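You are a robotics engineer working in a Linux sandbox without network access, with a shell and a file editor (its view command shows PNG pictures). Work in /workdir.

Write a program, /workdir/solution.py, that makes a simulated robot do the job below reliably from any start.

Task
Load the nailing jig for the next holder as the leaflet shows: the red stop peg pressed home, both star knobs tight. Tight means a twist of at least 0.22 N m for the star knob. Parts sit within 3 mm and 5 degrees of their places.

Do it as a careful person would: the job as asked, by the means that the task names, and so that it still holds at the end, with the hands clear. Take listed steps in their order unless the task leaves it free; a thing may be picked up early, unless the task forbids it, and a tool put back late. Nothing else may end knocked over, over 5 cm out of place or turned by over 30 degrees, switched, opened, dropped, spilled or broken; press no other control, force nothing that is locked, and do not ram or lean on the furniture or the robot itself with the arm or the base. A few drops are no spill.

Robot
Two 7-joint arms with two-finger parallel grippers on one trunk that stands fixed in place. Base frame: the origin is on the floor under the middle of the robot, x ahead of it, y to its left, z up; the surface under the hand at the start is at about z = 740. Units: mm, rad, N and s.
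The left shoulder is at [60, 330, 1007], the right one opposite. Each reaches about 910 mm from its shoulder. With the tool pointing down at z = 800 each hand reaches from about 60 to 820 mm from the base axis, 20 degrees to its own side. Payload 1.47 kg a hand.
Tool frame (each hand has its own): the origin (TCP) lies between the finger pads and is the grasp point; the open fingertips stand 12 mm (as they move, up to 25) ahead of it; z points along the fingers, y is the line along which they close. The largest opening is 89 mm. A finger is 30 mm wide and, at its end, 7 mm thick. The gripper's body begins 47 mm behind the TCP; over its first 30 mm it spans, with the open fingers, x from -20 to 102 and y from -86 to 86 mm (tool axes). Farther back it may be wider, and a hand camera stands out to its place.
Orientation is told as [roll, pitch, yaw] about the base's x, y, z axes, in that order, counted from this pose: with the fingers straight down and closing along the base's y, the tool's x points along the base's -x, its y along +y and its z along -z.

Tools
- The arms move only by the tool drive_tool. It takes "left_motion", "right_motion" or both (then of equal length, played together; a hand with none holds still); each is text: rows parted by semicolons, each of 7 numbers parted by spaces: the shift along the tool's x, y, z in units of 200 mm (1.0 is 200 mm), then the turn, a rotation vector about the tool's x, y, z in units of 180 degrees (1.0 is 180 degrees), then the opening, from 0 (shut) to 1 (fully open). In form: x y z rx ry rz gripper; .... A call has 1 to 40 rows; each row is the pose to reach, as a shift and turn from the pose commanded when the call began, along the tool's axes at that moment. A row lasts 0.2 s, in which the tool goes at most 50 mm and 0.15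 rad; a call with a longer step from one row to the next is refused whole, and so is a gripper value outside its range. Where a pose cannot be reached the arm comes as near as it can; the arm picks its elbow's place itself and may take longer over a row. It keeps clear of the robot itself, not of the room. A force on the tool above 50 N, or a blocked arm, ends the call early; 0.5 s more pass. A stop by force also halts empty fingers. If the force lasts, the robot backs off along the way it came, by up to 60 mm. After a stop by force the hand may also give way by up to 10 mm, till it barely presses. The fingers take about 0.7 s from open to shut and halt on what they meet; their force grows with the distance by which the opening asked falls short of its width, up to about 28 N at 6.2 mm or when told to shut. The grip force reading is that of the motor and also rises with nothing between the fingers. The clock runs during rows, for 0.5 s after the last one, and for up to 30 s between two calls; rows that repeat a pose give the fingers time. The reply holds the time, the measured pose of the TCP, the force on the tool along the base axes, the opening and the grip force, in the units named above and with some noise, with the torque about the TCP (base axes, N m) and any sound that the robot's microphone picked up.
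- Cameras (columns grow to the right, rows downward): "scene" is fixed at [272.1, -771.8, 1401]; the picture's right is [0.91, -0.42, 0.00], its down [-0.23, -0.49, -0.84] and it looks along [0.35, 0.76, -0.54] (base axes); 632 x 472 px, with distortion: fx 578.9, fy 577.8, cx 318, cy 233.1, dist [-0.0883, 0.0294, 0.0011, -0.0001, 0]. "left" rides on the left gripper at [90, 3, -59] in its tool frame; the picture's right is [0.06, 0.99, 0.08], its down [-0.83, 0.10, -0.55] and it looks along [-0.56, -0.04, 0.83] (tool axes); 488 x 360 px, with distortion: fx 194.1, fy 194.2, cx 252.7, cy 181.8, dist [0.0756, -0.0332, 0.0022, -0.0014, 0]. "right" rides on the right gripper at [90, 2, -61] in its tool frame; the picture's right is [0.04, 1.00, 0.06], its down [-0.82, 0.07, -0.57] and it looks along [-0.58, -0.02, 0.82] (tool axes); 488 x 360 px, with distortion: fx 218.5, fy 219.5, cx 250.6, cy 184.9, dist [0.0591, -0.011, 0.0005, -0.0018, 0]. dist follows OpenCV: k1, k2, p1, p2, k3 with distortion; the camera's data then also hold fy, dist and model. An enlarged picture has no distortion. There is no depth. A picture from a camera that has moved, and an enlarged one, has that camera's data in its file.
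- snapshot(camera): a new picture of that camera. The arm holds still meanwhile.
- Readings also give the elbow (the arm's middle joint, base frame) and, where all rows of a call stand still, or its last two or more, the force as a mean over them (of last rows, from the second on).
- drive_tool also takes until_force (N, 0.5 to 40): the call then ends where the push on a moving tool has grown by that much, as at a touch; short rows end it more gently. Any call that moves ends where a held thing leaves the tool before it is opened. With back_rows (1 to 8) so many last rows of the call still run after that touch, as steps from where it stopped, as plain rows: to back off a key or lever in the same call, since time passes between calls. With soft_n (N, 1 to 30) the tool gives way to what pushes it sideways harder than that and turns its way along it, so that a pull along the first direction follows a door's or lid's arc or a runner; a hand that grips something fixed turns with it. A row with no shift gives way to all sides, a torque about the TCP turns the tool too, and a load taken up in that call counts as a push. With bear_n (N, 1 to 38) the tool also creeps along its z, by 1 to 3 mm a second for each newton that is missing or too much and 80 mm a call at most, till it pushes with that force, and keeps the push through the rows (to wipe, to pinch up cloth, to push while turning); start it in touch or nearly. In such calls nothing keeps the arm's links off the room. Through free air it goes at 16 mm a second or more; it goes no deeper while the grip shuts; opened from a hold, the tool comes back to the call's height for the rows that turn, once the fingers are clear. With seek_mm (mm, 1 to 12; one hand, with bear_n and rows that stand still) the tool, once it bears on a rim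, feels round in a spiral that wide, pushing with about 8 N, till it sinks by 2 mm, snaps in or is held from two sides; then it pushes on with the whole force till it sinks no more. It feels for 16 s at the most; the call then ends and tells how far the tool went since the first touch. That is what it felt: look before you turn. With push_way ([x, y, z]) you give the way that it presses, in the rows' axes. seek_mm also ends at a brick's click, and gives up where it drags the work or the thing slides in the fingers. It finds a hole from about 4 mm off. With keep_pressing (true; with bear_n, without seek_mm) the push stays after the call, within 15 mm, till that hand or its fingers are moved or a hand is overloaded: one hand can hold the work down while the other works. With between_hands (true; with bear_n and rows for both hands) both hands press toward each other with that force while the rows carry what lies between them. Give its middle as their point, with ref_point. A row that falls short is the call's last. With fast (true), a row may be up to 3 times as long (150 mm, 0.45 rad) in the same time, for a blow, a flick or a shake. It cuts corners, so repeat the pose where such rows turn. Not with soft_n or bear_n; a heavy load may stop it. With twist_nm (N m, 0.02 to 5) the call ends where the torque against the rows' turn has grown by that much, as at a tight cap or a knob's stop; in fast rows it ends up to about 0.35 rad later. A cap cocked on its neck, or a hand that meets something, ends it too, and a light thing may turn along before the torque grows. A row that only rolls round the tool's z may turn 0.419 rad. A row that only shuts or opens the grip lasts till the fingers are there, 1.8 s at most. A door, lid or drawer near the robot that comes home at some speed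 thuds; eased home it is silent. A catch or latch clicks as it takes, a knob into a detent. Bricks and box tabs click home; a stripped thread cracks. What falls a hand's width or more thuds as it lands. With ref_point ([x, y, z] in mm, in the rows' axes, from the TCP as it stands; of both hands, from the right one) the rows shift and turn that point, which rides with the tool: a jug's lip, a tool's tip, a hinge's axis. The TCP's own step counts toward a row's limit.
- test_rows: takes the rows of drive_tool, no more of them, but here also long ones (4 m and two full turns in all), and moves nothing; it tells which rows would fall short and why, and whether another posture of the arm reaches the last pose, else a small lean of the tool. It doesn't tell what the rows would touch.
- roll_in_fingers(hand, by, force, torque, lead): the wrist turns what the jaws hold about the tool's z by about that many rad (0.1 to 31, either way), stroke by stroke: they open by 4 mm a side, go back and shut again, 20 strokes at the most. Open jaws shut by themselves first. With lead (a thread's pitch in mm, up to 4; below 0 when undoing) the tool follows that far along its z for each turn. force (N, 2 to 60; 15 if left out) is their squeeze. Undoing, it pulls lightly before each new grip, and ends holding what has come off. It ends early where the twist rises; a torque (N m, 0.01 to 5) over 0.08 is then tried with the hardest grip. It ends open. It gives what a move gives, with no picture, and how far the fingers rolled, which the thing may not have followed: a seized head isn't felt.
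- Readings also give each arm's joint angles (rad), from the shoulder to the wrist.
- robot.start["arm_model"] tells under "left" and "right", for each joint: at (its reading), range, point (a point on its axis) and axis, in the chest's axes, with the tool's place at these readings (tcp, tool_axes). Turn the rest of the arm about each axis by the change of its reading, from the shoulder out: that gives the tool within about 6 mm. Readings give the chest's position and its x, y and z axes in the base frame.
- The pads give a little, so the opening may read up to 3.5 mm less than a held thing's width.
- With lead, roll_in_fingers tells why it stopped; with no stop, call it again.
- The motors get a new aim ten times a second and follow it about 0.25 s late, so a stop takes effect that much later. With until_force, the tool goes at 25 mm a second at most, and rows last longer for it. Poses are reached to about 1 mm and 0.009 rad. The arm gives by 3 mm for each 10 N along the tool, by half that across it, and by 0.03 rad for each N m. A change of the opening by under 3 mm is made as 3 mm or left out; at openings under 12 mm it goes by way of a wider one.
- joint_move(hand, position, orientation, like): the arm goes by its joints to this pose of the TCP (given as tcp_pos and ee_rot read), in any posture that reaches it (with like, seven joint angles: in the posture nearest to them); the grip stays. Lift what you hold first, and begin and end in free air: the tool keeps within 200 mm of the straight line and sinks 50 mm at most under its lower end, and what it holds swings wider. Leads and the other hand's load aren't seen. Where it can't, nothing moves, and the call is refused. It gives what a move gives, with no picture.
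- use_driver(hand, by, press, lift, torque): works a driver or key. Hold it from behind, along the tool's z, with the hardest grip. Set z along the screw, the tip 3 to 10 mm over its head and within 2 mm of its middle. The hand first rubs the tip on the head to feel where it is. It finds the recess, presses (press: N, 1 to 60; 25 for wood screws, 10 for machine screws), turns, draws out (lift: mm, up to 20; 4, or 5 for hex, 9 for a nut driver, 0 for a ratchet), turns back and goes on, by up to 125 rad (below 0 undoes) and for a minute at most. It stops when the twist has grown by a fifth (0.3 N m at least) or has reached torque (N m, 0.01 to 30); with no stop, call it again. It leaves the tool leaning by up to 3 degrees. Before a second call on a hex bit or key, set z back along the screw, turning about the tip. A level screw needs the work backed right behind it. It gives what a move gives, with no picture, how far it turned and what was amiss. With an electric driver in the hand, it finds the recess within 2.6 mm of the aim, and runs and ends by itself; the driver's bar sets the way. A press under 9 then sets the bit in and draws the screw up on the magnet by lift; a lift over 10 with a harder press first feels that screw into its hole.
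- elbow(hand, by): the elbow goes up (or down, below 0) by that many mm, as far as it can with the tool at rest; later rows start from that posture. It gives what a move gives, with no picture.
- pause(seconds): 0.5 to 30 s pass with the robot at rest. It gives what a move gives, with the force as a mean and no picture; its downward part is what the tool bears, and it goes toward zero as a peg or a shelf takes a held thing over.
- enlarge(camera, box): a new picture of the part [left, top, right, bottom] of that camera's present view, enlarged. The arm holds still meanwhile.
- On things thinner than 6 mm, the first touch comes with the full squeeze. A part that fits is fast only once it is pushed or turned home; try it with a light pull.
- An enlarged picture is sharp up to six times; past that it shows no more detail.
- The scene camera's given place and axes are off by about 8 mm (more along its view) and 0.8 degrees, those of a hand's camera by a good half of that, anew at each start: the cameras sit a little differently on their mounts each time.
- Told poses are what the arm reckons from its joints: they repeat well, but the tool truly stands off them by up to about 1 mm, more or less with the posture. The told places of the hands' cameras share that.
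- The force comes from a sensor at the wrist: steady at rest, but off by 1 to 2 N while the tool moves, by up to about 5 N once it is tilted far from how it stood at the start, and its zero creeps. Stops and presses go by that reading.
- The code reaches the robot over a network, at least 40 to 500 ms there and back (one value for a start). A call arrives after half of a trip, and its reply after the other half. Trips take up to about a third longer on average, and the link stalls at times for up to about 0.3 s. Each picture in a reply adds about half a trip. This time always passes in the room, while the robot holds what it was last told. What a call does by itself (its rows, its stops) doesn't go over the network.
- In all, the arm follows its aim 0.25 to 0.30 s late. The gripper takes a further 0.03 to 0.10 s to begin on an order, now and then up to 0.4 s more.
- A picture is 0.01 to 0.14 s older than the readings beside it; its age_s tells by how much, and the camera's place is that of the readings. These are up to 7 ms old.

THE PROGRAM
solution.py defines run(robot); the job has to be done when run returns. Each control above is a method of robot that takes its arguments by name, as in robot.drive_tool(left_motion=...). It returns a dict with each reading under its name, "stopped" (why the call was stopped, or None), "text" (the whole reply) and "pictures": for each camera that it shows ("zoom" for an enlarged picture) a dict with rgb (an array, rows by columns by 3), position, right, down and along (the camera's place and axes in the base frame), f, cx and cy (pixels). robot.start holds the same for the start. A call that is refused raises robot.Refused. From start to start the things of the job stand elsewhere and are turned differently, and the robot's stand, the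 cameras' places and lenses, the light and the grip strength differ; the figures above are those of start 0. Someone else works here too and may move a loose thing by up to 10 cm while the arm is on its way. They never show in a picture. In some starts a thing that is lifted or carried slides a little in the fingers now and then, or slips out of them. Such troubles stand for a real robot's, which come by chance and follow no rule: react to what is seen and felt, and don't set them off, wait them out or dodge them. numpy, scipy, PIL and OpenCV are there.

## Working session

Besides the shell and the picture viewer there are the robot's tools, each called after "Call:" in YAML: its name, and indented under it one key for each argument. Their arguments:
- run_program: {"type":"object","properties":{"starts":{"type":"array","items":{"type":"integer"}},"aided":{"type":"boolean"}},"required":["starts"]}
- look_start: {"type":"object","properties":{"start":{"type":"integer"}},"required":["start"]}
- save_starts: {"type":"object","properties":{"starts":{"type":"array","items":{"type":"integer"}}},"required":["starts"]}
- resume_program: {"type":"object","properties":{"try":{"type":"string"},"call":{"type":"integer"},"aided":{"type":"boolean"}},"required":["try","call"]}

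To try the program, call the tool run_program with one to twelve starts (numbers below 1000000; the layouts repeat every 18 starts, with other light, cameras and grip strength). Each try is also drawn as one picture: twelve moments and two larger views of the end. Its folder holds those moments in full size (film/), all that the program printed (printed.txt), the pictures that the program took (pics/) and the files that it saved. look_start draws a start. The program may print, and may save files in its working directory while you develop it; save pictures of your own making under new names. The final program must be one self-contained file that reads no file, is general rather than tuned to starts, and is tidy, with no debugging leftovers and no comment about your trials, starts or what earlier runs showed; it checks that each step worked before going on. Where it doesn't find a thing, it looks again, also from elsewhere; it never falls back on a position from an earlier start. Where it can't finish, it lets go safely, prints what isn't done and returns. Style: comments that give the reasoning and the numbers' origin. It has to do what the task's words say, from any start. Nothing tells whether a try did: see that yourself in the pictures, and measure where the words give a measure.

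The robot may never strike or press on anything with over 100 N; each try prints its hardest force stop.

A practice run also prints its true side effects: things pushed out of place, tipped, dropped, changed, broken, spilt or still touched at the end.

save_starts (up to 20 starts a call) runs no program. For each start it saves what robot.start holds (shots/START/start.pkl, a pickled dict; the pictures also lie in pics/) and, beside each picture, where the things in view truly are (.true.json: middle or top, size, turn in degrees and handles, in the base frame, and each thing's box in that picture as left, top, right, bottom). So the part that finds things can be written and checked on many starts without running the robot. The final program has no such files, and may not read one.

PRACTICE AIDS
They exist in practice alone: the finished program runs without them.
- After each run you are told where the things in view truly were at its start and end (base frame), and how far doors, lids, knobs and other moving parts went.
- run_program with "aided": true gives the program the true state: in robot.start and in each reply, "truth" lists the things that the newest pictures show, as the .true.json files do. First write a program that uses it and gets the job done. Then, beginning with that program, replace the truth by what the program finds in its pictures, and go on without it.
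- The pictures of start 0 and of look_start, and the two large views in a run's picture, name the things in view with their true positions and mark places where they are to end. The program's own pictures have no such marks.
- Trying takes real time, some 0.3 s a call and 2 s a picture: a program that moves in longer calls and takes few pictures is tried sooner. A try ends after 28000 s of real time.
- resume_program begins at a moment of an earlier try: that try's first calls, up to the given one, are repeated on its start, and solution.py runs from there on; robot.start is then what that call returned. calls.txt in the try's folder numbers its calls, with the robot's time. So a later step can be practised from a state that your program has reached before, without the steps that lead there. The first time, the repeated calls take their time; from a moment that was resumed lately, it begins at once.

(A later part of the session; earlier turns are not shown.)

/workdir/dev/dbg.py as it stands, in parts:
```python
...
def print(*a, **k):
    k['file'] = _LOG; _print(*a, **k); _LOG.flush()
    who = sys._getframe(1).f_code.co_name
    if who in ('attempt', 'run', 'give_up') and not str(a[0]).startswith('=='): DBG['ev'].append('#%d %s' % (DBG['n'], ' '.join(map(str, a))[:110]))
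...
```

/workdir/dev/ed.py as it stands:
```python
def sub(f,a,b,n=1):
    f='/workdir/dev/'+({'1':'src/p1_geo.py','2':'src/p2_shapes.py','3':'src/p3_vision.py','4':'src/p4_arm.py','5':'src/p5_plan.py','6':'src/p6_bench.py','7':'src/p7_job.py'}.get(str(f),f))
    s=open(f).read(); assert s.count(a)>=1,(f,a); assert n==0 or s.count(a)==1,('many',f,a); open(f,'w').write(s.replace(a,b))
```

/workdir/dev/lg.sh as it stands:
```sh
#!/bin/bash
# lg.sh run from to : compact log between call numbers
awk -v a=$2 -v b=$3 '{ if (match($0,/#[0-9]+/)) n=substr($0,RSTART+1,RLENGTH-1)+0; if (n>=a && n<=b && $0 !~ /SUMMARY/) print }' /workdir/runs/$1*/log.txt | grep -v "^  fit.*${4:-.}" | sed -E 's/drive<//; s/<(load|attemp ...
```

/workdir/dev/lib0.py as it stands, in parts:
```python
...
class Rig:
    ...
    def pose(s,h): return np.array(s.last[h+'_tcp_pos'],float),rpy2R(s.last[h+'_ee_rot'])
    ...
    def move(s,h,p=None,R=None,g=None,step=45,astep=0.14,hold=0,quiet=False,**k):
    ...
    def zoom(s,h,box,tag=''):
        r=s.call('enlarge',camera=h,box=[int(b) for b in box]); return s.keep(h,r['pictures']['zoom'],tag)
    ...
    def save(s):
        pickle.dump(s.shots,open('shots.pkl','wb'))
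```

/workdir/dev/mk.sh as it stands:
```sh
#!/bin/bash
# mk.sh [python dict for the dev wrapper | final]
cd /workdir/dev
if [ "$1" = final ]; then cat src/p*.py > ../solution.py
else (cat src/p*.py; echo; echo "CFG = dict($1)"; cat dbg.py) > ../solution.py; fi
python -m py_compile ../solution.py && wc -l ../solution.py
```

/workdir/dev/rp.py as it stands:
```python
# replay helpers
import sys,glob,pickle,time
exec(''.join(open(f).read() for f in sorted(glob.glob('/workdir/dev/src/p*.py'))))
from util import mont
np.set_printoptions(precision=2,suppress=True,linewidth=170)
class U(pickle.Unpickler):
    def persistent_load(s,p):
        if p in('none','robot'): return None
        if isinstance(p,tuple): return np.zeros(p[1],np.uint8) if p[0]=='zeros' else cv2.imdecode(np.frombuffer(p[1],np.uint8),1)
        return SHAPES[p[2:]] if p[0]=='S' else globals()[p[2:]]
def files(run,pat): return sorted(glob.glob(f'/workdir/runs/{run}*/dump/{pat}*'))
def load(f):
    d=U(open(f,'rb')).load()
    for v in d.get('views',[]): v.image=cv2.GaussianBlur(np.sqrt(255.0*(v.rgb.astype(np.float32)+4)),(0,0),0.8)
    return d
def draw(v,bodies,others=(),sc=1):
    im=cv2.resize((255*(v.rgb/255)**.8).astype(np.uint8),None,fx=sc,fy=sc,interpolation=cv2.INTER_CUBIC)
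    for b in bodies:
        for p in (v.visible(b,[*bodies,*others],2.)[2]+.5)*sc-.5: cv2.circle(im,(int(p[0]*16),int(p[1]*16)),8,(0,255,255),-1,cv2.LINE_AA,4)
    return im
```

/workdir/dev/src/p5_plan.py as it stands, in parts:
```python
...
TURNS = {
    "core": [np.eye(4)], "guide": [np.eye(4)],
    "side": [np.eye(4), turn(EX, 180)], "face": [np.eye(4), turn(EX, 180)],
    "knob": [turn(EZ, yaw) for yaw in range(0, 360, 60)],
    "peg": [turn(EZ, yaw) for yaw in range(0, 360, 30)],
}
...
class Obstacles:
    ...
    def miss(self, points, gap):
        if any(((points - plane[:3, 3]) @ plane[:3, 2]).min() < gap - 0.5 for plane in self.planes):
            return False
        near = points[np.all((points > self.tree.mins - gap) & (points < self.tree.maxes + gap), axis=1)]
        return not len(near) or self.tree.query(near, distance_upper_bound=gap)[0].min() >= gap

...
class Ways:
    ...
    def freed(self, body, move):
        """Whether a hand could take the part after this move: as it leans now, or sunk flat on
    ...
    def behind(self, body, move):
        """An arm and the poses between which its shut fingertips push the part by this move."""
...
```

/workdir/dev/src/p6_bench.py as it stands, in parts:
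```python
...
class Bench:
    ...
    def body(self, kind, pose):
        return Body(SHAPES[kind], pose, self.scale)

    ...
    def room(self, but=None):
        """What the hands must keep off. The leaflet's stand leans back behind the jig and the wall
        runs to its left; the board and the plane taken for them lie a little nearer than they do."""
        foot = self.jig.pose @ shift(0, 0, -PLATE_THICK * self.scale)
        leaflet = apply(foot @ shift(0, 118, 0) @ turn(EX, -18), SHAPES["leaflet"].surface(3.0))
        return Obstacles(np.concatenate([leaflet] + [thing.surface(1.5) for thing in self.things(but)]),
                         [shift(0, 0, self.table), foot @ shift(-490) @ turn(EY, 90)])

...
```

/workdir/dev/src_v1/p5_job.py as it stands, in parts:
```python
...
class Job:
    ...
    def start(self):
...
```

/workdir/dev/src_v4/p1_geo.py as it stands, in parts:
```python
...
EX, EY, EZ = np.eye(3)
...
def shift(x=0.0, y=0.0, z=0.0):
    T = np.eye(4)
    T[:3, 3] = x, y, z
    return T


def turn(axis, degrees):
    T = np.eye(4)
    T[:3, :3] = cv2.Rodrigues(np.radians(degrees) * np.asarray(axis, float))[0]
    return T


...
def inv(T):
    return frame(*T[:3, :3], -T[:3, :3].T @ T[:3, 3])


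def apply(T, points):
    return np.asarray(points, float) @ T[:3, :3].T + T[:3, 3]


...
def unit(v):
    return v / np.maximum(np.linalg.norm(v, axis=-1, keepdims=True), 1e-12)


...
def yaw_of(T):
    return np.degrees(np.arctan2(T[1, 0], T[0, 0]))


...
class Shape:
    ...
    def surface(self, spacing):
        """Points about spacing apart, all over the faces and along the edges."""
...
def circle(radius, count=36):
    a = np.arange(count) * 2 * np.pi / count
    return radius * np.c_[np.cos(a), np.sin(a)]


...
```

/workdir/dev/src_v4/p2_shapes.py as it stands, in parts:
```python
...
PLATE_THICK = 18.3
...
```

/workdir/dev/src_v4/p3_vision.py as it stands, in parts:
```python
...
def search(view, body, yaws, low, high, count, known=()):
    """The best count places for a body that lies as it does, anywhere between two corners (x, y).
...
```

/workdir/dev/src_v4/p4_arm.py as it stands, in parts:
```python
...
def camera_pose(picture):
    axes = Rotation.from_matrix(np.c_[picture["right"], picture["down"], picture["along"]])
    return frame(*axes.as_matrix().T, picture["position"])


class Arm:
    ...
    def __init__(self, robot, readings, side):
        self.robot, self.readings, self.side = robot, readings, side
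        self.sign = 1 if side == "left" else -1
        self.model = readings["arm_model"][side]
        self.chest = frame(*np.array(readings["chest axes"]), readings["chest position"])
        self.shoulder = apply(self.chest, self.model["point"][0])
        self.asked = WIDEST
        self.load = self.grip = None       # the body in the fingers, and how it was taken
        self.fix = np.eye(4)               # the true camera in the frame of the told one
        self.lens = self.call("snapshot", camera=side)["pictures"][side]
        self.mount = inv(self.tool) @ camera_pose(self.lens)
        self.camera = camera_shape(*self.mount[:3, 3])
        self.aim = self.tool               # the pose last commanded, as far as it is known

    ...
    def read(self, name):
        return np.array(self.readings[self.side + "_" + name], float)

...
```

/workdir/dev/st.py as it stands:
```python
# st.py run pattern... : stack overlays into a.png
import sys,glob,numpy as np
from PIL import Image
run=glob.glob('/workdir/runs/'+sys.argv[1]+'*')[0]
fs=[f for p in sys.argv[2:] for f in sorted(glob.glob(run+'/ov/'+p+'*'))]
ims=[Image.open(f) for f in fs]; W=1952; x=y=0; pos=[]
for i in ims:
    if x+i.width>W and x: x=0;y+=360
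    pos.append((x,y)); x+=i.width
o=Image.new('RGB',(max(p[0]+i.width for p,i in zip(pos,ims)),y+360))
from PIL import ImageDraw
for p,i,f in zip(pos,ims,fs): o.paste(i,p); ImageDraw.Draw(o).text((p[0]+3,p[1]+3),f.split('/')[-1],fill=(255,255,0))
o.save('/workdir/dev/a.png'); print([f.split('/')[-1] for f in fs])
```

Call:
resume_program:
  try: "022_start1"
  call: 178

```text
start 1: the program ran to its end; ended at 506 s after 91 calls; force stops 0; side effects: none; picture: runs/023_start1/film.png
truly, at the start (base frame, mm): side slat middle [597.0, 304.0, 772.0], turned -70.0 degrees; side slat middle [638.0, 318.0, 772.0], turned 110.0 degrees; tapered core middle [535.0, -209.0, 769.0], turned -56.0 degrees; face slat middle [556.0, 289.0, 789.0], turned 110.0 degrees; nail guide middle [708.0, -209.0, 755.0], turned -99.0 degrees; stop peg middle [509.0, 168.0, 796.0], turned -156.0 degrees; star knob middle [491.0, -23.0, 750.0], turned -94.0 degrees; star knob middle [506.0, -111.0, 750.0], turned -90.0 degrees; peg block middle [509.0, 168.0, 752.0], turned -61.0 degrees
truly, at the end (base frame, mm): side slat middle [707.0, 30.0, 798.0], turned -94.0 degrees; side slat middle [675.0, 335.0, 745.0], turned 118.0 degrees; tapered core middle [671.0, 29.0, 787.0], turned -89.0 degrees; face slat middle [554.0, 289.0, 789.0], turned 111.0 degrees; nail guide middle [708.0, -209.0, 755.0], turned -99.0 degrees; stop peg middle [509.0, 168.0, 796.0], turned -156.0 degrees; star knob middle [491.0, -23.0, 750.0], turned -94.0 degrees; star knob middle [506.0, -111.0, 750.0], turned -90.0 degrees; peg block middle [509.0, 168.0, 752.0], turned -61.0 degrees; slat stand middle [595.0, 303.0, 753.0], turned -69.0 degrees
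steps 3 calls 269 cpu 59 | #185 Could not seat the near side slat: no hand can get at it as it lies. | #206 Could not seat the near side slat: no hand can get at it as it lies. | #221 Could not seat the near side slat: no hand can get at it as it lies. | #236 Could not seat the near side slat: no hand can get at it as it lies. | #251 Could not seat the near side slat: no hand can get at it as it lies. | #266 Could not seat the near side slat: no hand can get at it as it lies. | #269 Not done: seat the near side slat; seat the face slat; seat the stop peg; press the stop peg home; seat the na
```

```bash
cd /workdir/dev; ./lg.sh 023_start1 178 300 | cut -c1-200 | grep -v "go<scour\|<travel"; ./mk.sh "resume='/workdir/runs/021_start2/ck3_257.pkl',until=5"
```

```text
== step 3 seat the near side slat call #178 cpu 0
 WAY straight None cpu 0.1
 WAY roundabout None cpu 0.5
 #181 t314 l open_to<shove<fetch [628.7 317.4 901.7] yaw -42.5 tilt 0.1 F [0. 0. -0.1] op 0.0 
 #182 t318 l go<shove<fetch [628.8 317. 819.1] yaw -42.5 tilt 0.1 F [-0.4 -0.2 -0.3] op 0.0 uf4 
 #183 t322 l feel<shove<fetch [629. 317.3 794.9] yaw -42.5 tilt 0.1 F [-0.3 -0.2 -0.4] op 0.0 uf2 
 #184 t325 l feel<shove<fetch [648.8 323.8 795.5] yaw -42.5 tilt 0.2 F [-0.5 -0.1 0.7] op 0.0 uf4 r10 TOUCH
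 #185 t327 l go<shove<fetch [648. 323.4 855.1] yaw -42.5 tilt 0.2 F [-0.2 -0.2 0.3] op 0.0 
Could not seat the near side slat: no hand can get at it as it lies.
 #186 t330 l recover<run [647.9 323.5 854.7] yaw -42.5 tilt 0.1 F [-0.2 -0.6 -0.3] op 0.0 {'seconds': 1.5} 
 #187 t332 l go<recover [648.4 323.1 905.] yaw -42.5 tilt 0.2 F [-0.4 -0.1 -0.6] op 0.0 uf10 
== step 3 seat the near side slat call #187 cpu 2
 see #198 scour side 0.74 at [675.5 337.3 755.5] yaw 113.6 moved [675.46 337.31 755.5] [-90.92 -138.06 30.74] 
 see #200 sight side 0.87 at [675.2 337.2 756.] yaw 113.8 moved [-0.02 -0.53 -0.35] [0.25 0.33 -0.34] 
 WAY straight None cpu 0.1
 WAY roundabout None cpu 0.1
 #202 t360 l open_to<shove<fetch [638.4 318.1 901.4] yaw -36.2 tilt 0.1 F [-0.4 -0.1 -0.1] op 0.0 
 #203 t364 l go<shove<fetch [638.7 318. 815.8] yaw -36.2 tilt 0.1 F [-0.5 -0.2 -0.4] op 0.0 uf4 
 #204 t369 l feel<shove<fetch [638.4 318.3 790.6] yaw -36.2 tilt 0.1 F [-0.5 0.1 -0.5] op 0.0 uf2 
 #205 t373 l feel<shove<fetch [676.9 334.8 790.6] yaw -36.2 tilt 0.1 F [-0.3 -0.3 -0.1] op 0.0 uf4 
 #206 t375 l go<shove<fetch [676.9 334.7 850.7] yaw -36.2 tilt 0.1 F [-0.9 0.2 -0.2] op 0.0 
Could not seat the near side slat: no hand can get at it as it lies.
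 #207 t377 l recover<run [676.9 334.7 850.7] yaw -36.2 tilt 0.1 F [-1. 0.2 -0.1] op 0.0 {'seconds': 1.5} 
 #208 t380 l go<recover [677.1 334.8 901.4] yaw -36.2 tilt 0.1 F [-0.6 -0.2 -0.7] op 0.0 uf10 
== step 3 seat the near side slat call #208 cpu 6
 see #219 scour side 0.46 at [679.2 337.3 745.8] yaw 114.9 moved [679.24 337.35 745.8] [-95.73 -149.87 -1.91] 
 see #221 sight side 0.81 at [677.2 337. 745.8] yaw 115.1 moved [0.52 -2.03 -0.02] [0.18 -2.68 -0.27] 
 WAY straight None cpu 0.1
 WAY roundabout None cpu 0.2
Could not seat the near side slat: no hand can get at it as it lies.
 #222 t411 l recover<run [677.8 303.8 951.4] yaw 30.7 tilt 0.1 F [-0.6 0.3 -0.4] op 0.0 {'seconds': 1.5} 
 #223 t414 l go<recover [677.7 303.8 1001.6] yaw 30.7 tilt 0.1 F [-0.4 0. -0.4] op 0.0 uf10 
== step 3 seat the near side slat call #223 cpu 19
 see #234 scour side 0.72 at [678.4 337.4 744.9] yaw 114.8 moved [678.36 337.38 744.89] [-0.23 1.63 114.83] 
 see #236 sight side 0.79 at [677.1 337.2 746.3] yaw 115.0 moved [0.37 1.22 1.37] [-0.63 -0.34 0.12] 
 WAY straight None cpu 0.1
 WAY roundabout None cpu 0.2
Could not seat the near side slat: no hand can get at it as it lies.
 #237 t441 l recover<run [679.9 304. 952.] yaw 30.7 tilt 0.1 F [-0.9 0.4 -0.7] op 0.0 {'seconds': 1.5} 
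 #238 t444 l go<recover [679.8 303.7 1001.7] yaw 30.7 tilt 0.1 F [-0.2 -0.1 -0.4] op 0.0 uf10 
== step 3 seat the near side slat call #238 cpu 34
 see #249 scour side 0.72 at [678. 337.4 745.1] yaw 115.0 moved [677.97 337.36 745.12] [-0.15 0.81 115.03] 
 see #251 sight side 0.82 at [676.8 337. 747.] yaw 114.8 moved [0.16 1.26 1.86] [-0.46 0.51 -0.24] 
 WAY straight None cpu 0.1
 WAY roundabout None cpu 0.2
Could not seat the near side slat: no hand can get at it as it lies.
 #252 t468 l recover<run [679.4 303.8 951.7] yaw 30.7 tilt 0.1 F [-0.6 0.1 -0.4] op 0.0 {'seconds': 1.5} 
 #253 t471 l go<recover [679.4 303.7 1001.5] yaw 30.7 tilt 0.1 F [-0.3 0.2 -0.1] op 0.0 uf10 
== step 3 seat the near side slat call #253 cpu 46
 see #264 scour side 0.43 at [679.2 337.5 745.5] yaw 114.7 moved [679.23 337.47 745.53] [-96.13 -150.03 -0.48] 
 see #266 sight side 0.77 at [677.5 337.3 745.4] yaw 115.2 moved [0.56 -1.67 0.17] [-0.18 -1.84 -0.45] 
 WAY straight None cpu 0.1
 WAY roundabout None cpu 0.1
Could not seat the near side slat: no hand can get at it as it lies.
 #267 t497 l recover<run [678.7 303. 951.7] yaw 30.7 tilt 0.1 F [-0.5 -0.2 -0.5] op 0.0 {'seconds': 1.5} 
 #268 t500 l go<recover [679.3 303.2 1001.3] yaw 30.7 tilt 0.1 F [-0.6 -0.3 -0.6] op 0.0 uf10 
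Not done: seat the near side slat; seat the face slat; seat the stop peg; press the stop peg home; seat the nail guide; seat the left knob; tighten the left knob; seat the right knob; tighten the righ
2065 ../solution.py
```

Call:
resume_program:
  try: "021_start2"
  call: 257

```text
start 2: the program ran to its end; ended at 691 s after 158 calls; force stops 0; side effects: none; picture: runs/024_start2/film.png
truly, at the start (base frame, mm): side slat middle [583.0, 296.0, 774.0], turned -87.0 degrees; side slat middle [539.0, 294.0, 774.0], turned -87.0 degrees; tapered core middle [518.0, -234.0, 771.0], turned -81.0 degrees; face slat middle [628.0, 297.0, 791.0], turned -87.0 degrees; nail guide middle [727.0, -285.0, 756.0], turned -84.0 degrees; stop peg middle [482.0, 123.0, 799.0], turned -17.0 degrees; star knob middle [482.0, -19.0, 751.0], turned -91.0 degrees; star knob middle [604.0, -230.0, 751.0], turned -105.0 degrees; peg block middle [482.0, 123.0, 753.0], turned -126.0 degrees; slat stand middle [583.0, 295.0, 754.0], turned -87.0 degrees
truly, at the end (base frame, mm): side slat middle [619.0, 11.0, 810.0], turned -85.0 degrees; side slat middle [695.0, 11.0, 801.0], turned -94.0 degrees; tapered core middle [657.0, 10.0, 789.0], turned -89.0 degrees; face slat middle [658.0, 11.0, 837.0], turned -89.0 degrees; nail guide middle [727.0, -285.0, 756.0], turned -84.0 degrees; stop peg middle [482.0, 123.0, 799.0], turned -17.0 degrees; star knob middle [482.0, -19.0, 751.0], turned -91.0 degrees; star knob middle [604.0, -230.0, 751.0], turned -105.0 degrees; peg block middle [482.0, 123.0, 753.0], turned -126.0 degrees; leaflet middle [934.0, 7.0, 885.0], turned -88.0 degrees; slat stand middle [579.0, 295.0, 754.0], turned -86.0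 degrees
steps 5 calls 415 cpu 106 | #257 Could not seat the near side slat: no hand can get at it as it lies. | #272 Could not seat the near side slat: no hand can get at it as it lies. | #293 Could not seat the near side slat: no hand can get at it as it lies.
```

```bash
cd /workdir/dev; ./lg.sh 024_start2 257 365 | cut -c1-180 | grep -v "go<scour\|<travel\|recover\|go<size\|go<take"; python st.py 024_start2 '2*_scour' '3*_scour' 
```

```text
== step 3 seat the near side slat call #257 cpu 0
 WAY straight None cpu 0.1
 WAY roundabout None cpu 1.7
Could not seat the near side slat: no hand can get at it as it lies.
== step 3 seat the near side slat call #259 cpu 22
 see #270 scour side 0.64 at [557.2 294.2 771.] yaw -81.7 moved [557.25 294.18 771.04] [0.58 -0.83 -81.73] 
 see #272 sight side 0.84 at [557. 294. 771.5] yaw -81.7 moved [0.16 -0.22 0.45] [-0.22 0.17 0.06] 
 WAY straight None cpu 0.1
 WAY roundabout None cpu 1.3
Could not seat the near side slat: no hand can get at it as it lies.
== step 3 seat the near side slat call #274 cpu 46
 see #285 scour side 0.64 at [557.3 294. 770.9] yaw -81.8 moved [557.35 294.04 770.91] [0.59 -0.91 -81.76] 
 see #287 sight side 0.82 at [557. 293.5 771.9] yaw -81.6 moved [0.46 -0.43 0.96] [-0.68 0.42 0.16] 
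 WAY straight None cpu 0.1
 WAY roundabout None cpu 1.6
 #289 t477 l open_to<shove<fetch [544.3 377.2 904.] yaw -51.5 tilt 0.3 F [-0.2 0. 0.2] op 0.0 
 #290 t481 l go<shove<fetch [544.6 376.7 819.3] yaw -51.5 tilt 0.2 F [0.1 0.1 0.3] op 0.0 uf4 
 #291 t485 l feel<shove<fetch [544.7 377. 794.8] yaw -51.6 tilt 0.1 F [-0.1 0.2 0.2] op 0.0 uf2 
 #292 t491 l feel<shove<fetch [555.1 303.4 794.5] yaw -51.6 tilt 0.1 F [-0.3 0.2 0.3] op 0.0 uf4 
 #293 t493 l go<shove<fetch [555. 303.4 854.5] yaw -51.6 tilt 0.1 F [-0.1 0.2 0.3] op 0.0 
Could not seat the near side slat: no hand can get at it as it lies.
== step 3 seat the near side slat call #295 cpu 67
 see #306 scour side 0.64 at [566.9 223.4 771.1] yaw -82.5 moved [566.9 223.4 771.13] [0.48 -0.41 -82.53] 
 see #308 sight side 0.82 at [567.1 224. 770.1] yaw -82.8 moved [-0.6 0.23 -1.04] [1.11 -0.79 -0.26] 
 WAY straight None cpu 0.1
 WAY roundabout ('left', 'cost 2.6', 'w 50.9 op 66.9', 'tips', array([45. , 0. , -5.7]), 'tilt 9 yaw -83') cpu 11.7
 #310 t533 l open_to<pick<fetch [572.3 170.5 904.6] yaw -82.5 tilt 9.4 F [0.1 -0.3 0.8] op 67.3 
 see #312 sight side 0.75 at [566.4 222.6 772.1] yaw -82.5 moved [1.32 -0.72 2.04] [-0.66 0.31 0.3] 
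 see #315 sight side 0.80 at [566. 222.3 771.3] yaw -82.5 moved [0.24 -0.53 -0.85] [-0.73 0.19 0.03] 
 #317 t542 l feel<take<pick [572.1 173.5 788.1] yaw -82.1 tilt 9.9 F [0.1 -0.6 0.9] op 67.3 uf5 
 #318 t544 l open_to<take<pick [572. 173.7 788.1] yaw -82.5 tilt 9.8 F [0.1 -0.6 0.8] op 51.9 
 #319 t546 l go<pick<fetch [572.8 173.6 828.1] yaw -82.6 tilt 9.8 F [0. -0.5 0.4] op 51.9 uf35 
 WAY placing None cpu 0.0
 WAY passing ('right', 'cost 1.3', 'w 7.4 op 31.4', 'tips', array([-21.6, 6.7, 0.]), 'tilt 56 yaw -9') cpu 3.6
 #323 t556 l go<hand_over [494.4 13.5 935.8] yaw -179.8 tilt 33.0 F [-1.3 1.5 -1.6] op 51.9 
 #324 t558 r open_to<hand_over [449.9 -250.1 1069.7] yaw 45.1 tilt 27.9 F [0.7 -0.7 0.] op 31.3 
 #325 t559 r swing<hand_over [553. -119.1 990.3] yaw -8.6 tilt 56.5 F [1.6 -1.5 0.7] op 31.3 
 see #330 sight side 0.62 at [542. -0.9 914.9] yaw 174.1 moved [-2.19 1.03 -0.03] [0.27 0.72 -1.27] 
 see #333 sight side 0.63 at [542.1 -1.3 914.4] yaw 174.0 moved [-0.24 0.13 -0.64] [-0.3 -0.13 -0.01] 
 #335 t574 r feel<take<hand_over [561.7 -29.4 929.5] yaw -8.9 tilt 56.7 F [1.3 -1.5 0.5] op 31.3 uf5 
 #336 t575 r open_to<take<hand_over [561.7 -29.6 929.4] yaw -8.9 tilt 56.7 F [1.3 -1.8 0.4] op 7.5 
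 #337 t576 l open_to<release<hand_over [494.6 13.7 935.9] yaw 179.8 tilt 33.0 F [-1.3 1.4 -1.4] op 65.5 
 #338 t578 l go<release<hand_over [495. 35.1 969.4] yaw 179.8 tilt 33.0 F [-1.3 1.3 -1.6] op 65.5 
 #339 t580 l go<hand_over [494.8 73.5 1028.1] yaw 179.8 tilt 33.0 F [-1.3 1.4 -1.5] op 65.5 
 WAY placing ('right', 'cost 1.3', 'w 7.4 op 31.4', 'tips', array([-21.6, 6.7, 0.]), 'tilt 0 yaw 96') cpu 0.1
 see #346 measure side 0.64 at [619.9 7.7 932.1] yaw -84.1 moved [1.01 0.56 -0.63] [0.65 0.32 -0.21] 
 #347 t593 r go<lower [617.8 33.5 873.2] yaw 95.4 tilt 0.6 F [0.7 0.2 -0.4] op 7.2 uf5 
 see #351 measure side 0.72 at [620.5 9.6 842.6] yaw -84.4 moved [0.77 -1.13 -0.08] [0.17 -0.04 0.44] 
 #352 t595 r go<lower [617.9 33.8 874.2] yaw 95.3 tilt 1.0 F [0.4 0.4 -0.6] op 7.2 uf5 
 #353 t601 r feel<lower [618.5 33.1 836.6] yaw 95.2 tilt 0.6 F [1.1 -0.5 0.7] op 7.2 uf5 r28 TOUCH
 #354 t602 r open_to<release [617.9 34.5 836.7] yaw 95.2 tilt 0.6 F [0.6 0.4 0.5] op 31.6 
 #355 t604 r go<release [618.9 33.8 877.] yaw 95.2 tilt 0.9 F [0.2 0.5 0.3] op 31.6 
 see #359 examine side 0.70 at [620.4 10.2 806.3] yaw -84.6 moved [-0.93 0.13 0.65] [0.07 0.04 -0.19] 
 EXAMINE #359 near side slat (array([0.15, 0.1 , 0.17]), '0.3')
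== step 4 seat the face slat call #359 cpu 89
 WAY straight None cpu 0.1
 WAY roundabout ('left', 'cost 0.9', 'w 7.4 op 31.4', 'tips', array([-20.4, 20.7, 0.]), 'tilt 11 yaw -87') cpu 9.3
 #363 t622 l open_to<pick<fetch [626.4 327.6 901.] yaw -86.7 tilt 10.6 F [-0.6 0.4 -0.3] op 31.6 
['270_scour_side_0.jpg', '285_scour_side_2.jpg', '306_scour_side_4.jpg']
```

View /workdir/dev/a.png

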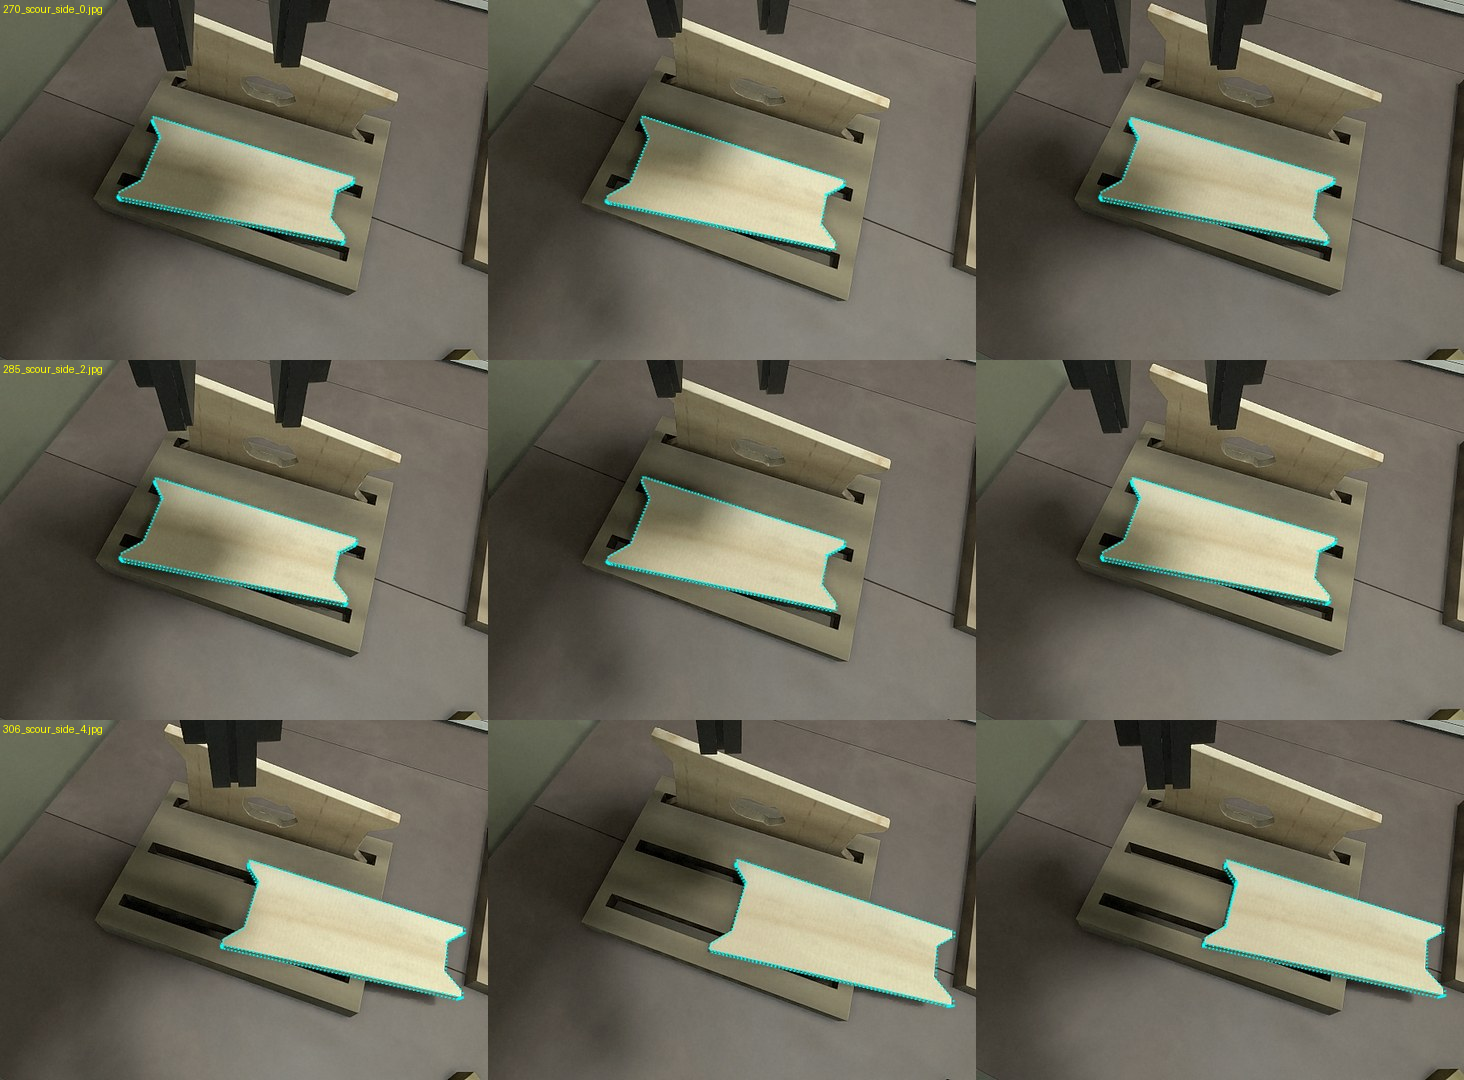

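```bash
cd /workdir/dev; cat > e1.py <<'E'
from ed import sub
sub(5,'''        if not all(self.room.miss(points - move * share + 3 * EZ, 0.7) for share in np.linspace(0, 0.9, 7)):
            return False
''','''        if not all(self.room.miss(points - move * share + 3 * EZ, 0.7) for share in (0, 0.25, 0.5, 0.75)):
            return False
''')
sub(5,'''    def behind(self, body, move):
        """An arm and the poses between which its shut fingertips push the part by this move."""
        points, ahead = body.surface(1.5), unit(move)
''','''    def behind(self, body, ahead, move):
        """An arm and the poses between which its shut fingertips, behind the part, make this move."""
        points = body.surface(1.5)
''')
sub(5,"for depth in (5.5, 4) for","for depth in (5.5, 3) for")
sub(5,'''        for distance, bearing in product((15, 30, 45, 62), (90, 270, 0, 180, 60, 120, 240, 300)):
            ahead = turn(EZ, yaw_of(body.pose) + bearing)[:3, 0]
            on_table = body.pose[0, 3] + distance * ahead[0] > min(440, body.pose[0, 3] - 10)
            push = on_table and self.freed(body, distance * ahead) and self.behind(body, (distance + 8) * ahead)
''','''        # In the notch at a slat's end the fingers can also push at a slant.
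        for distance, (bearing, slant) in product((15, 30, 45, 62), [(90, 0), (270, 0), *product((0, 180), (0, -35, 35))]):
            ahead, way = (turn(EZ, yaw_of(body.pose) + bearing + more)[:3, 0] for more in (0, slant))
            on_table = body.pose[0, 3] + distance * way[0] > min(440, body.pose[0, 3] - 10)
            push = on_table and self.freed(body, distance * way) and self.behind(body, ahead, (distance + 8) * way)
''')
sub(6,'''                # As a slat topples, its top edge goes farthest.
                body.pose = max(body.pose @ TURNS[kind], key=lambda pose: pose[:3, 1] @ (pose[:3, 3] - foot))
''','''                # As a slat topples, its top edge goes farthest.
                top = body.pose[:3, 3] - apply(self.missed.get(kind, body).pose, -80 * EY)
                body.pose = max(body.pose @ TURNS[kind], key=lambda pose: pose[:3, 1] @ top)
''')
sub(7,'''"""A step gets six tries in a row;''','''"""A step gets eight tries in a row;''')
sub(7,"self.failures == 6","self.failures == 8")
E
python e1.py; ./mk.sh "resume='/workdir/runs/023_start1/ck3_208.pkl',until=5"
```

```text
2067 ../solution.py
```

Call:
resume_program:
  try: "023_start1"
  call: 208

```text
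start 1: the program ran to its end; ended at 606 s after 120 calls; force stops 1, the hardest at 76 N; side effects: none; picture: runs/025_start1/film.png
truly, at the start (base frame, mm): side slat middle [597.0, 304.0, 772.0], turned -70.0 degrees; side slat middle [638.0, 318.0, 772.0], turned 110.0 degrees; tapered core middle [535.0, -209.0, 769.0], turned -56.0 degrees; face slat middle [556.0, 289.0, 789.0], turned 110.0 degrees; nail guide middle [708.0, -209.0, 755.0], turned -99.0 degrees; stop peg middle [509.0, 168.0, 796.0], turned -156.0 degrees; star knob middle [491.0, -23.0, 750.0], turned -94.0 degrees; star knob middle [506.0, -111.0, 750.0], turned -90.0 degrees; peg block middle [509.0, 168.0, 752.0], turned -61.0 degrees
truly, at the end (base frame, mm): side slat middle [707.0, 30.0, 798.0], turned -94.0 degrees; side slat middle [652.0, 404.0, 745.0], turned 130.0 degrees; tapered core middle [671.0, 29.0, 787.0], turned -89.0 degrees; face slat middle [554.0, 289.0, 789.0], turned 111.0 degrees; nail guide middle [708.0, -209.0, 755.0], turned -99.0 degrees; stop peg middle [509.0, 168.0, 796.0], turned -156.0 degrees; star knob middle [491.0, -23.0, 750.0], turned -94.0 degrees; star knob middle [506.0, -111.0, 750.0], turned -90.0 degrees; peg block middle [509.0, 168.0, 752.0], turned -61.0 degrees; slat stand middle [594.0, 303.0, 753.0], turned -69.0 degrees
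steps 3 calls 328 cpu 45 | #227 Could not seat the near side slat: no hand can get at it as it lies. | #244 Could not seat the near side slat: the left arm was stopped: stopped (left hand): the force on the tool passed | #263 Could not seat the near side slat: no hand can get at it as it lies. | #284 Could not seat the near side slat: no hand can get at it as it lies. | #305 Could not seat the near side slat: the hand met something. | #325 Could not seat the near side slat: the hand met something. | #328 Not done: seat the near side slat; seat the face slat; seat the stop peg; press the stop peg home; seat the na
```

```bash
cd /workdir/dev; ./lg.sh 025_start1 208 300 | cut -c1-180 | grep -v "go<scour\|<travel\|recover\|go<size\|go<take" | head -50
```

```text
== step 3 seat the near side slat call #208 cpu 0
 see #219 scour side 0.40 at [680.3 337.9 745.2] yaw 114.1 moved [680.35 337.89 745.18] [3.16 1.17 114.15] 
 see #221 sight side 0.81 at [676.9 337. 746.8] yaw 115.0 moved [0.62 3.56 1.41] [-1.12 2.37 0.79] 
 WAY straight None cpu 0.1
 WAY roundabout None cpu 0.3
 #223 t414 l open_to<shove<fetch [712. 262.5 901.2] yaw -35.1 tilt 0.2 F [-0.4 0.1 -0.5] op 0.0 
 #224 t419 l go<shove<fetch [712. 262.2 795.2] yaw -35.1 tilt 0.2 F [-0.5 -0.1 -0.2] op 0.0 uf4 
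 #225 t423 l feel<shove<fetch [712.4 262.2 769.8] yaw -35.1 tilt 0.2 F [-0.4 0.1 -0.5] op 0.0 uf2 
 #226 t429 l feel<shove<fetch [719.6 318.1 770.] yaw -35.1 tilt 0.2 F [-0.8 0.1 -0.6] op 0.0 uf4 
 #227 t431 l go<shove<fetch [719.8 317.6 830.3] yaw -35.1 tilt 0.1 F [-0.9 0. -0.3] op 0.0 
Could not seat the near side slat: no hand can get at it as it lies.
== step 3 seat the near side slat call #229 cpu 10
 see #241 scour side 0.64 at [665.3 378.4 745.4] yaw 121.1 moved [665.29 378.37 745.36] [0.29 -0.36 121.12] 
 see #243 sight side 0.80 at [664.9 378.2 746.] yaw 121.1 moved [0.07 0.42 0.64] [0.37 0.06 0.] 
 WAY straight None cpu 0.1
 WAY roundabout None cpu 0.2
Could not seat the near side slat: the left arm was stopped: stopped (left hand): the force on the tool passed its limit at 76 N (the readings are from after the stop); the command
== step 3 seat the near side slat call #246 cpu 16
 see #257 scour side 0.65 at [666.1 378.8 745.2] yaw 120.8 moved [666.08 378.75 745.24] [88.77 156.39 -0.29] 
 see #259 sight side 0.81 at [665.4 378.7 746.] yaw 120.8 moved [0.34 -0.62 -0.75] [0.08 -0.21 0.09] 
 WAY straight None cpu 0.1
 WAY roundabout None cpu 0.2
 #261 t484 l open_to<shove<fetch [625.4 440.7 901.4] yaw 60.2 tilt 0.3 F [-0.7 0.3 -0.6] op 0.0 the left forearm leant on something, up to 15 N | stops so far: 2, the hardest at 76
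 #262 t485 l go<shove<fetch [626.3 440.8 897.4] yaw 60.1 tilt 0.3 F [-0.6 0.2 -0.4] op 0.0 uf4 the left forearm leant on something, up to 24 N | stops so far: 3, the hardest at 76 
 #263 t486 l go<shove<fetch [623.8 440.6 898.7] yaw 60.3 tilt 0.1 F [-0.8 0.5 -0.4] op 0.0 the left forearm leant on something, up to 35 N | stops so far: 4, the hardest at 76 N | 
Could not seat the near side slat: no hand can get at it as it lies.
== step 3 seat the near side slat call #265 cpu 23
 see #276 scour side 0.65 at [665.9 378.8 745.3] yaw 120.8 moved [665.89 378.78 745.26] [88.8 156.16 -0.73] 
 see #278 sight side 0.78 at [665.5 378.6 745.9] yaw 120.8 moved [0.07 -0.4 -0.67] [0.02 -0.08 -0.] 
 WAY straight None cpu 0.1
 WAY roundabout None cpu 0.2
 #280 t516 l open_to<shove<fetch [707.9 307. 900.9] yaw -59.4 tilt 0.0 F [-0.2 0.2 0.] op 0.0 stops so far: 4, the hardest at 76 N
 #281 t521 l go<shove<fetch [707.7 307.8 793.8] yaw -59.4 tilt 0.0 F [-0.6 0.3 -0.2] op 0.0 uf4 stops so far: 4, the hardest at 76 N
 #282 t525 l feel<shove<fetch [707.9 307.7 768.8] yaw -59.4 tilt 0.0 F [-0.8 0.2 -0.1] op 0.0 uf2 stops so far: 4, the hardest at 76 N
 #283 t529 l feel<shove<fetch [708.5 348.9 768.8] yaw -59.4 tilt 0.0 F [-0.5 -0.1 -0.2] op 0.0 uf4 stops so far: 4, the hardest at 76 N
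 #284 t532 l go<shove<fetch [709.1 349. 829.6] yaw -59.4 tilt 0.0 F [-1.1 0.4 -0.1] op 0.0 stops so far: 4, the hardest at 76 N
Could not seat the near side slat: no hand can get at it as it lies.
== step 3 seat the near side slat call #286 cpu 29
 see #298 scour side 0.59 at [654.3 406.8 745.7] yaw 126.8 moved [654.31 406.76 745.74] [0.2 -0.09 126.83] 
 see #300 sight side 0.79 at [653.7 406.5 746.2] yaw 126.8 moved [0.16 0.58 0.49] [0.24 0.22 -0.07] 
 WAY straight None cpu 0.1
 WAY roundabout ('left', 'cost 6.7', 'w 49.6 op 73.6', 'tips', array([45. , 0. , 0.6]), 'tilt 0 yaw 127') cpu 4.3
```

```bash
cd /workdir/dev; grep "#24[3-6] \|#26[0-3] \|#30[1-6] " ../runs/025_start1/log.txt | cut -c1-330; ls ../runs/025_start1/film; grep -l "leant" ../runs/*/log.txt; grep -h "leant" ../runs/01*/log.txt ../runs/02[0-4]*/log.txt | cut -c1-120,170-260 | head -20
```

```text
  see #243 sight side 0.80 at [664.9 378.2 746. ] yaw 121.1 moved [0.07 0.42 0.64] [0.37 0.06 0.  ] ov/243_sight_side_3.jpg
   #244 t461 l swing<travel<visit<shove [627.3 440.1 903.5] yaw 59.0 tilt 0.3 F [-0.5  0.5 -0.7] M [-0.07 -0.09 -0.02] op 0.0 gf 0.1  the left forearm leant on something, up to 12 N | stops so far: 1, the hardest at 76 N | stopped (left hand): the force on the tool passed its limit at 76 N (the readings are from after the stop);
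   #245 t463 l recover<attempt<_dattempt<run [627.1 440.2 903.4] yaw 59.0 tilt 0.3 F [-0.3  0.4 -0.4] M [-0.06 -0.06 -0.01] op 0.0 gf 0.1 {'seconds': 1.5} the left forearm leant on something, up to 6 N | stops so far: 1, the hardest at 76 N
   #246 t464 l drive<go<recover<attempt [627.5 440.4 907.6] yaw 59.0 tilt 0.2 F [-0.5  0.  -0.3] M [ 0.01 -0.08 -0.02] op 0.0 gf 0.1 {'until_force': 10} the left forearm leant on something, up to 15 N | stops so far: 2, the hardest at 76 N | stopped in row 2 (left hand): the arm was blocked (forearm on something outside); the co
== step 3 seat the near side slat call #246 cpu 16
   #260 t483 l swing<travel<visit<shove [625.8 440.6 901.6] yaw 60.3 tilt 0.2 F [-0.8  0.1 -0.3] M [-0.02 -0.13 -0.01] op 0.0 gf 0.0  the left forearm leant on something, up to 15 N | stops so far: 2, the hardest at 76 N
   #261 t484 l drive<open_to<shove<fetch [625.4 440.7 901.4] yaw 60.2 tilt 0.3 F [-0.7  0.3 -0.6] M [-0.04 -0.13 -0.02] op 0.0 gf 0.1  the left forearm leant on something, up to 15 N | stops so far: 2, the hardest at 76 N
   #262 t485 l drive<go<shove<fetch [626.3 440.8 897.4] yaw 60.1 tilt 0.3 F [-0.6  0.2 -0.4] M [-0.02 -0.11 -0.03] op 0.0 gf 0.2 {'until_force': 4} the left forearm leant on something, up to 24 N | stops so far: 3, the hardest at 76 N | stopped in row 2 (left hand): the arm was blocked (forearm on something outside); the command
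   #263 t486 l drive<go<shove<fetch [623.8 440.6 898.7] yaw 60.3 tilt 0.1 F [-0.8  0.5 -0.4] M [-0.06 -0.13 -0.03] op 0.0 gf 0.1  the left forearm leant on something, up to 35 N | stops so far: 4, the hardest at 76 N | stopped in row 3 (left hand): the arm was blocked; the commanded pose is now the measured one
   #301 t564 l swing<travel<pick<fetch [627.3 440.9 901.5] yaw 126.7 tilt 0.2 F [-1.1  0.1 -0.3] M [-0.01 -0.18 -0.01] op 0.0 gf 0.1  the left forearm leant on something, up to 8 N | stops so far: 4, the hardest at 76 N
   #302 t565 l drive<open_to<pick<fetch [626.9 440.4 901.5] yaw 126.6 tilt 0.3 F [-1.2  0.2 -0.5] M [-0.03 -0.18 -0.03] op 73.6 gf 0.0  the left forearm leant on something, up to 11 N | stops so far: 4, the hardest at 76 N
  see #304 sight side 0.83 at [655.4 407.6 745.5] yaw 126.9 moved [-0.09  1.96  0.7 ] [-0.07  0.57 -0.14] ov/304_sight_side_10.jpg
   #305 t568 l drive<go<take<pick [627.6 440.6 895.9] yaw 126.6 tilt 0.3 F [-0.9 -0.3  0. ] M [ 0.05 -0.15 -0.02] op 73.6 gf 0.2 {'until_force': 5} the left forearm leant on something, up to 27 N | stops so far: 5, the hardest at 76 N | stopped in row 2 (left hand): the arm was blocked; the commanded pose is now the measured one
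   #306 t570 l recover<attempt<_dattempt<run [627.6 440.5 895.9] yaw 126.5 tilt 0.3 F [-0.7 -0.1 -0.3] M [ 0.03 -0.12 -0.02] op 73.6 gf 0.1 {'seconds': 1.5} the left forearm leant on something, up to 6 N | stops so far: 5, the hardest at 76 N
== SUMMARY steps 3 #227 Could not seat the near side slat: no hand can get at it as it lies. | #244 Could not seat the near side slat: the left arm was stopped: stopped (left hand): the force on the tool passed | #263 Could not seat the near side slat: no hand can get at it as it lies. | #284 Could not seat the near side slat: n
00_307s.png
01_325s.png
02_344s.png
03_387s.png
04_413s.png
05_436s.png
06_461s.png
07_486s.png
08_515s.png
09_574s.png
10_605s.png
11_606s.png
../runs/021_start13/log.txt
../runs/025_start1/log.txt
   #215 t454 l drive<go<hand_over<load [ 539.8  141.3 1008.1] yaw -90.4 tilt 76.9 F [ 1.3  1.6 -0.1] M [-0.09  0.08 -0.1thing, up to 10 N
   #216 t457 l swing<travel<park<visit [ 449.8  249.8 1069.2] yaw -45.1 tilt 28.1 F [ 0.6  0.  -0.2] M [-0.02  0.08 -0.0thing, up to 11 N
```

View /workdir/runs/025_start1/film.png

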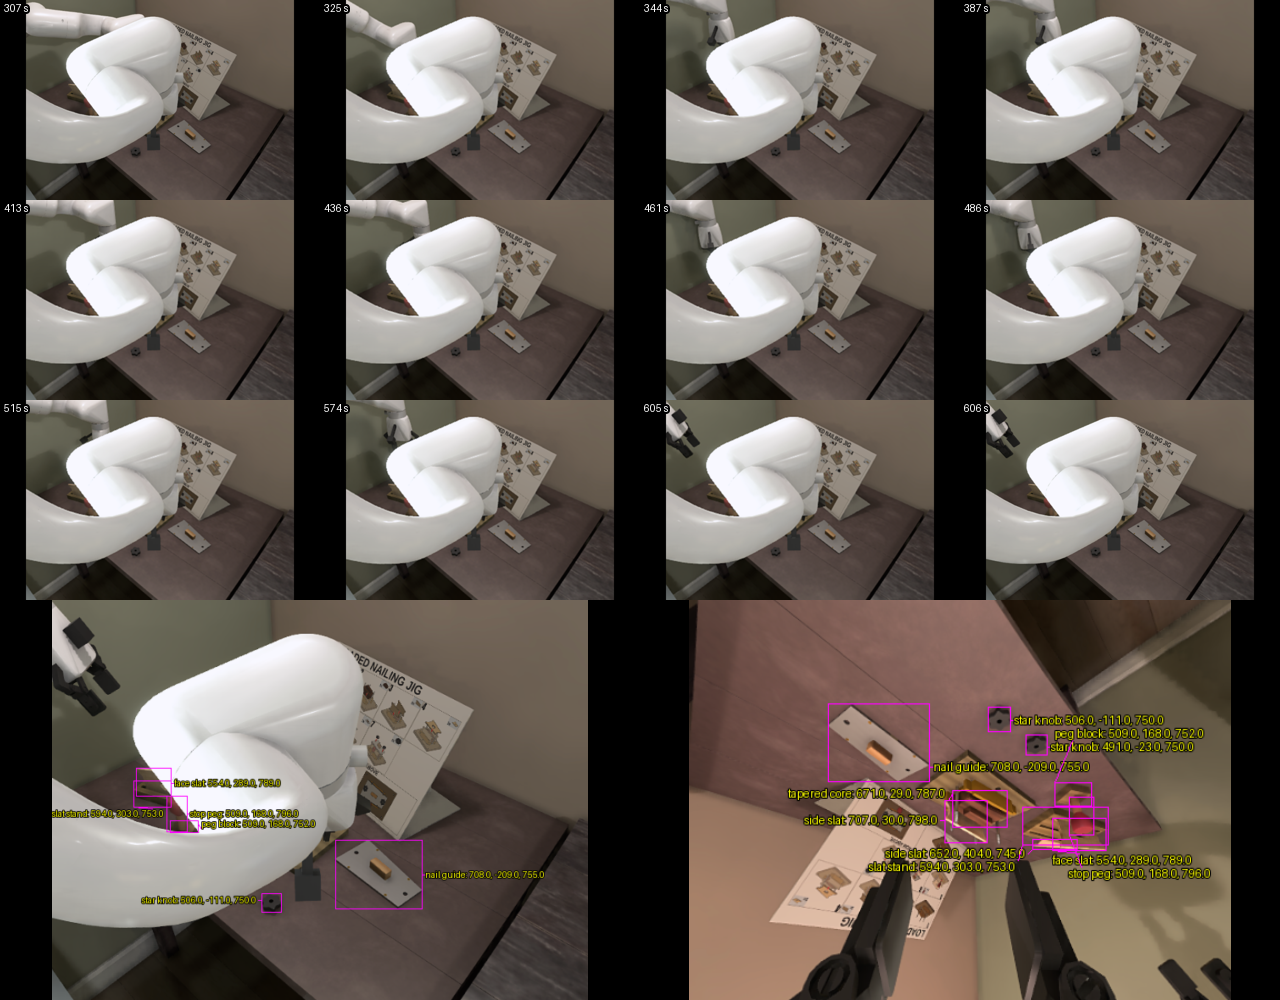

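```bash
cd /workdir/dev; cat > e.py <<'E'
from rp import *
import json,re,os
from PIL import Image
ims=[]
for s in range(18):
    rs=[r for r in sorted(glob.glob(f'/workdir/runs/0*_start{s}')) if os.path.exists(r+'/log.txt') and glob.glob(r+'/pics/*zoom.png') and 'begin jig' in open(r+'/log.txt').read()]
    if not rs: print(s,'none'); continue
    r=rs[-1]; m=re.search(r'begin jig \S+ at \[(.*?)\] yaw (\S+) s (\S+)',open(r+'/log.txt').read())
    p=np.array(m[1].split(),float); yaw=float(m[2]); sc=float(m[3])
    f=sorted(glob.glob(r+'/pics/*zoom.png'))[2]; j=json.load(open(f[:-4]+'.json'))
    C=camera_pose(j); K=np.array([[j['f'],0,j['cx']],[0,j['f'],j['cy']],[0,0,1]])
    J=shift(*p)@turn(EZ,yaw)@shift(0,0,-PLATE_THICK*sc); c=1.5
    H=K@(inv(C)@J@np.c_[[c,0,0,0],[0,-c,0,0],[-680,200,0,1]])[:3]
    im=cv2.warpPerspective(np.array(Image.open(f).convert('RGB')),H,(300,400),flags=cv2.INTER_CUBIC|cv2.WARP_INVERSE_MAP)
    im=(255*(im/255)**.6).astype(np.uint8)
    for x in (490,550): 
        for y in range(0,400,20): cv2.circle(im,(int((680-x)/c),y),1,(255,0,0))
    cv2.putText(im,'%d: %.0f %.0f %.1f'%(s,p[0],p[1],yaw),(5,15),0,.5,(255,255,0))
    ims.append(im)
while len(ims)%6: ims.append(ims[0]*0)
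Image.fromarray(np.concatenate([np.concatenate(ims[k:k+6],1) for k in range(0,len(ims),6)])).save('a.png')
d=pickle.load(open('/workdir/shots/1/start.pkl','rb')); print(d['arm_model']['left'])
E
python e.py
```

```text
3 none
6 none
7 none
8 none
9 none
10 none
11 none
12 none
{'at': [0.84771, -0.30473, -0.19111, 1.97851, -0.0576, 1.46381, -2.46982], 'range': [[-3.05433, 3.05433], [-2.02458, 2.05949], [-3.05433, 3.05433], [-0.05236, 3.15905], [-3.05433, 3.05433], [-1.65806, 3.10669], [-3.05433, 3.05433]], 'point': [[60.0, 330.0, 0.0], [60.0, 330.0, 0.0], [1.8, 395.9, 279.5], [41.8, 365.6, 295.0], [317.7, 152.1, 335.0], [317.7, 152.1, 335.0], [377.2, 104.9, 237.9]], 'axis': [[0.0, 0.0, -1.0], [0.7498, 0.6616, 0.0], [0.1985, -0.2249, -0.9539], [0.6163, 0.7854, -0.057], [-0.7783, 0.6185, 0.1078], [0.6222, 0.7829, 0.0003], [0.0005, -0.0008, 1.0]], 'slides': [False, False, False, False, False, False, False], 'tcp': [377.1, 105.0, 88.1], 'tool_axes': [[-1.0, -0.0002, 0.0005], [-0.0002, 1.0, 0.0008], [-0.0005, 0.0008, -1.0]]}
```

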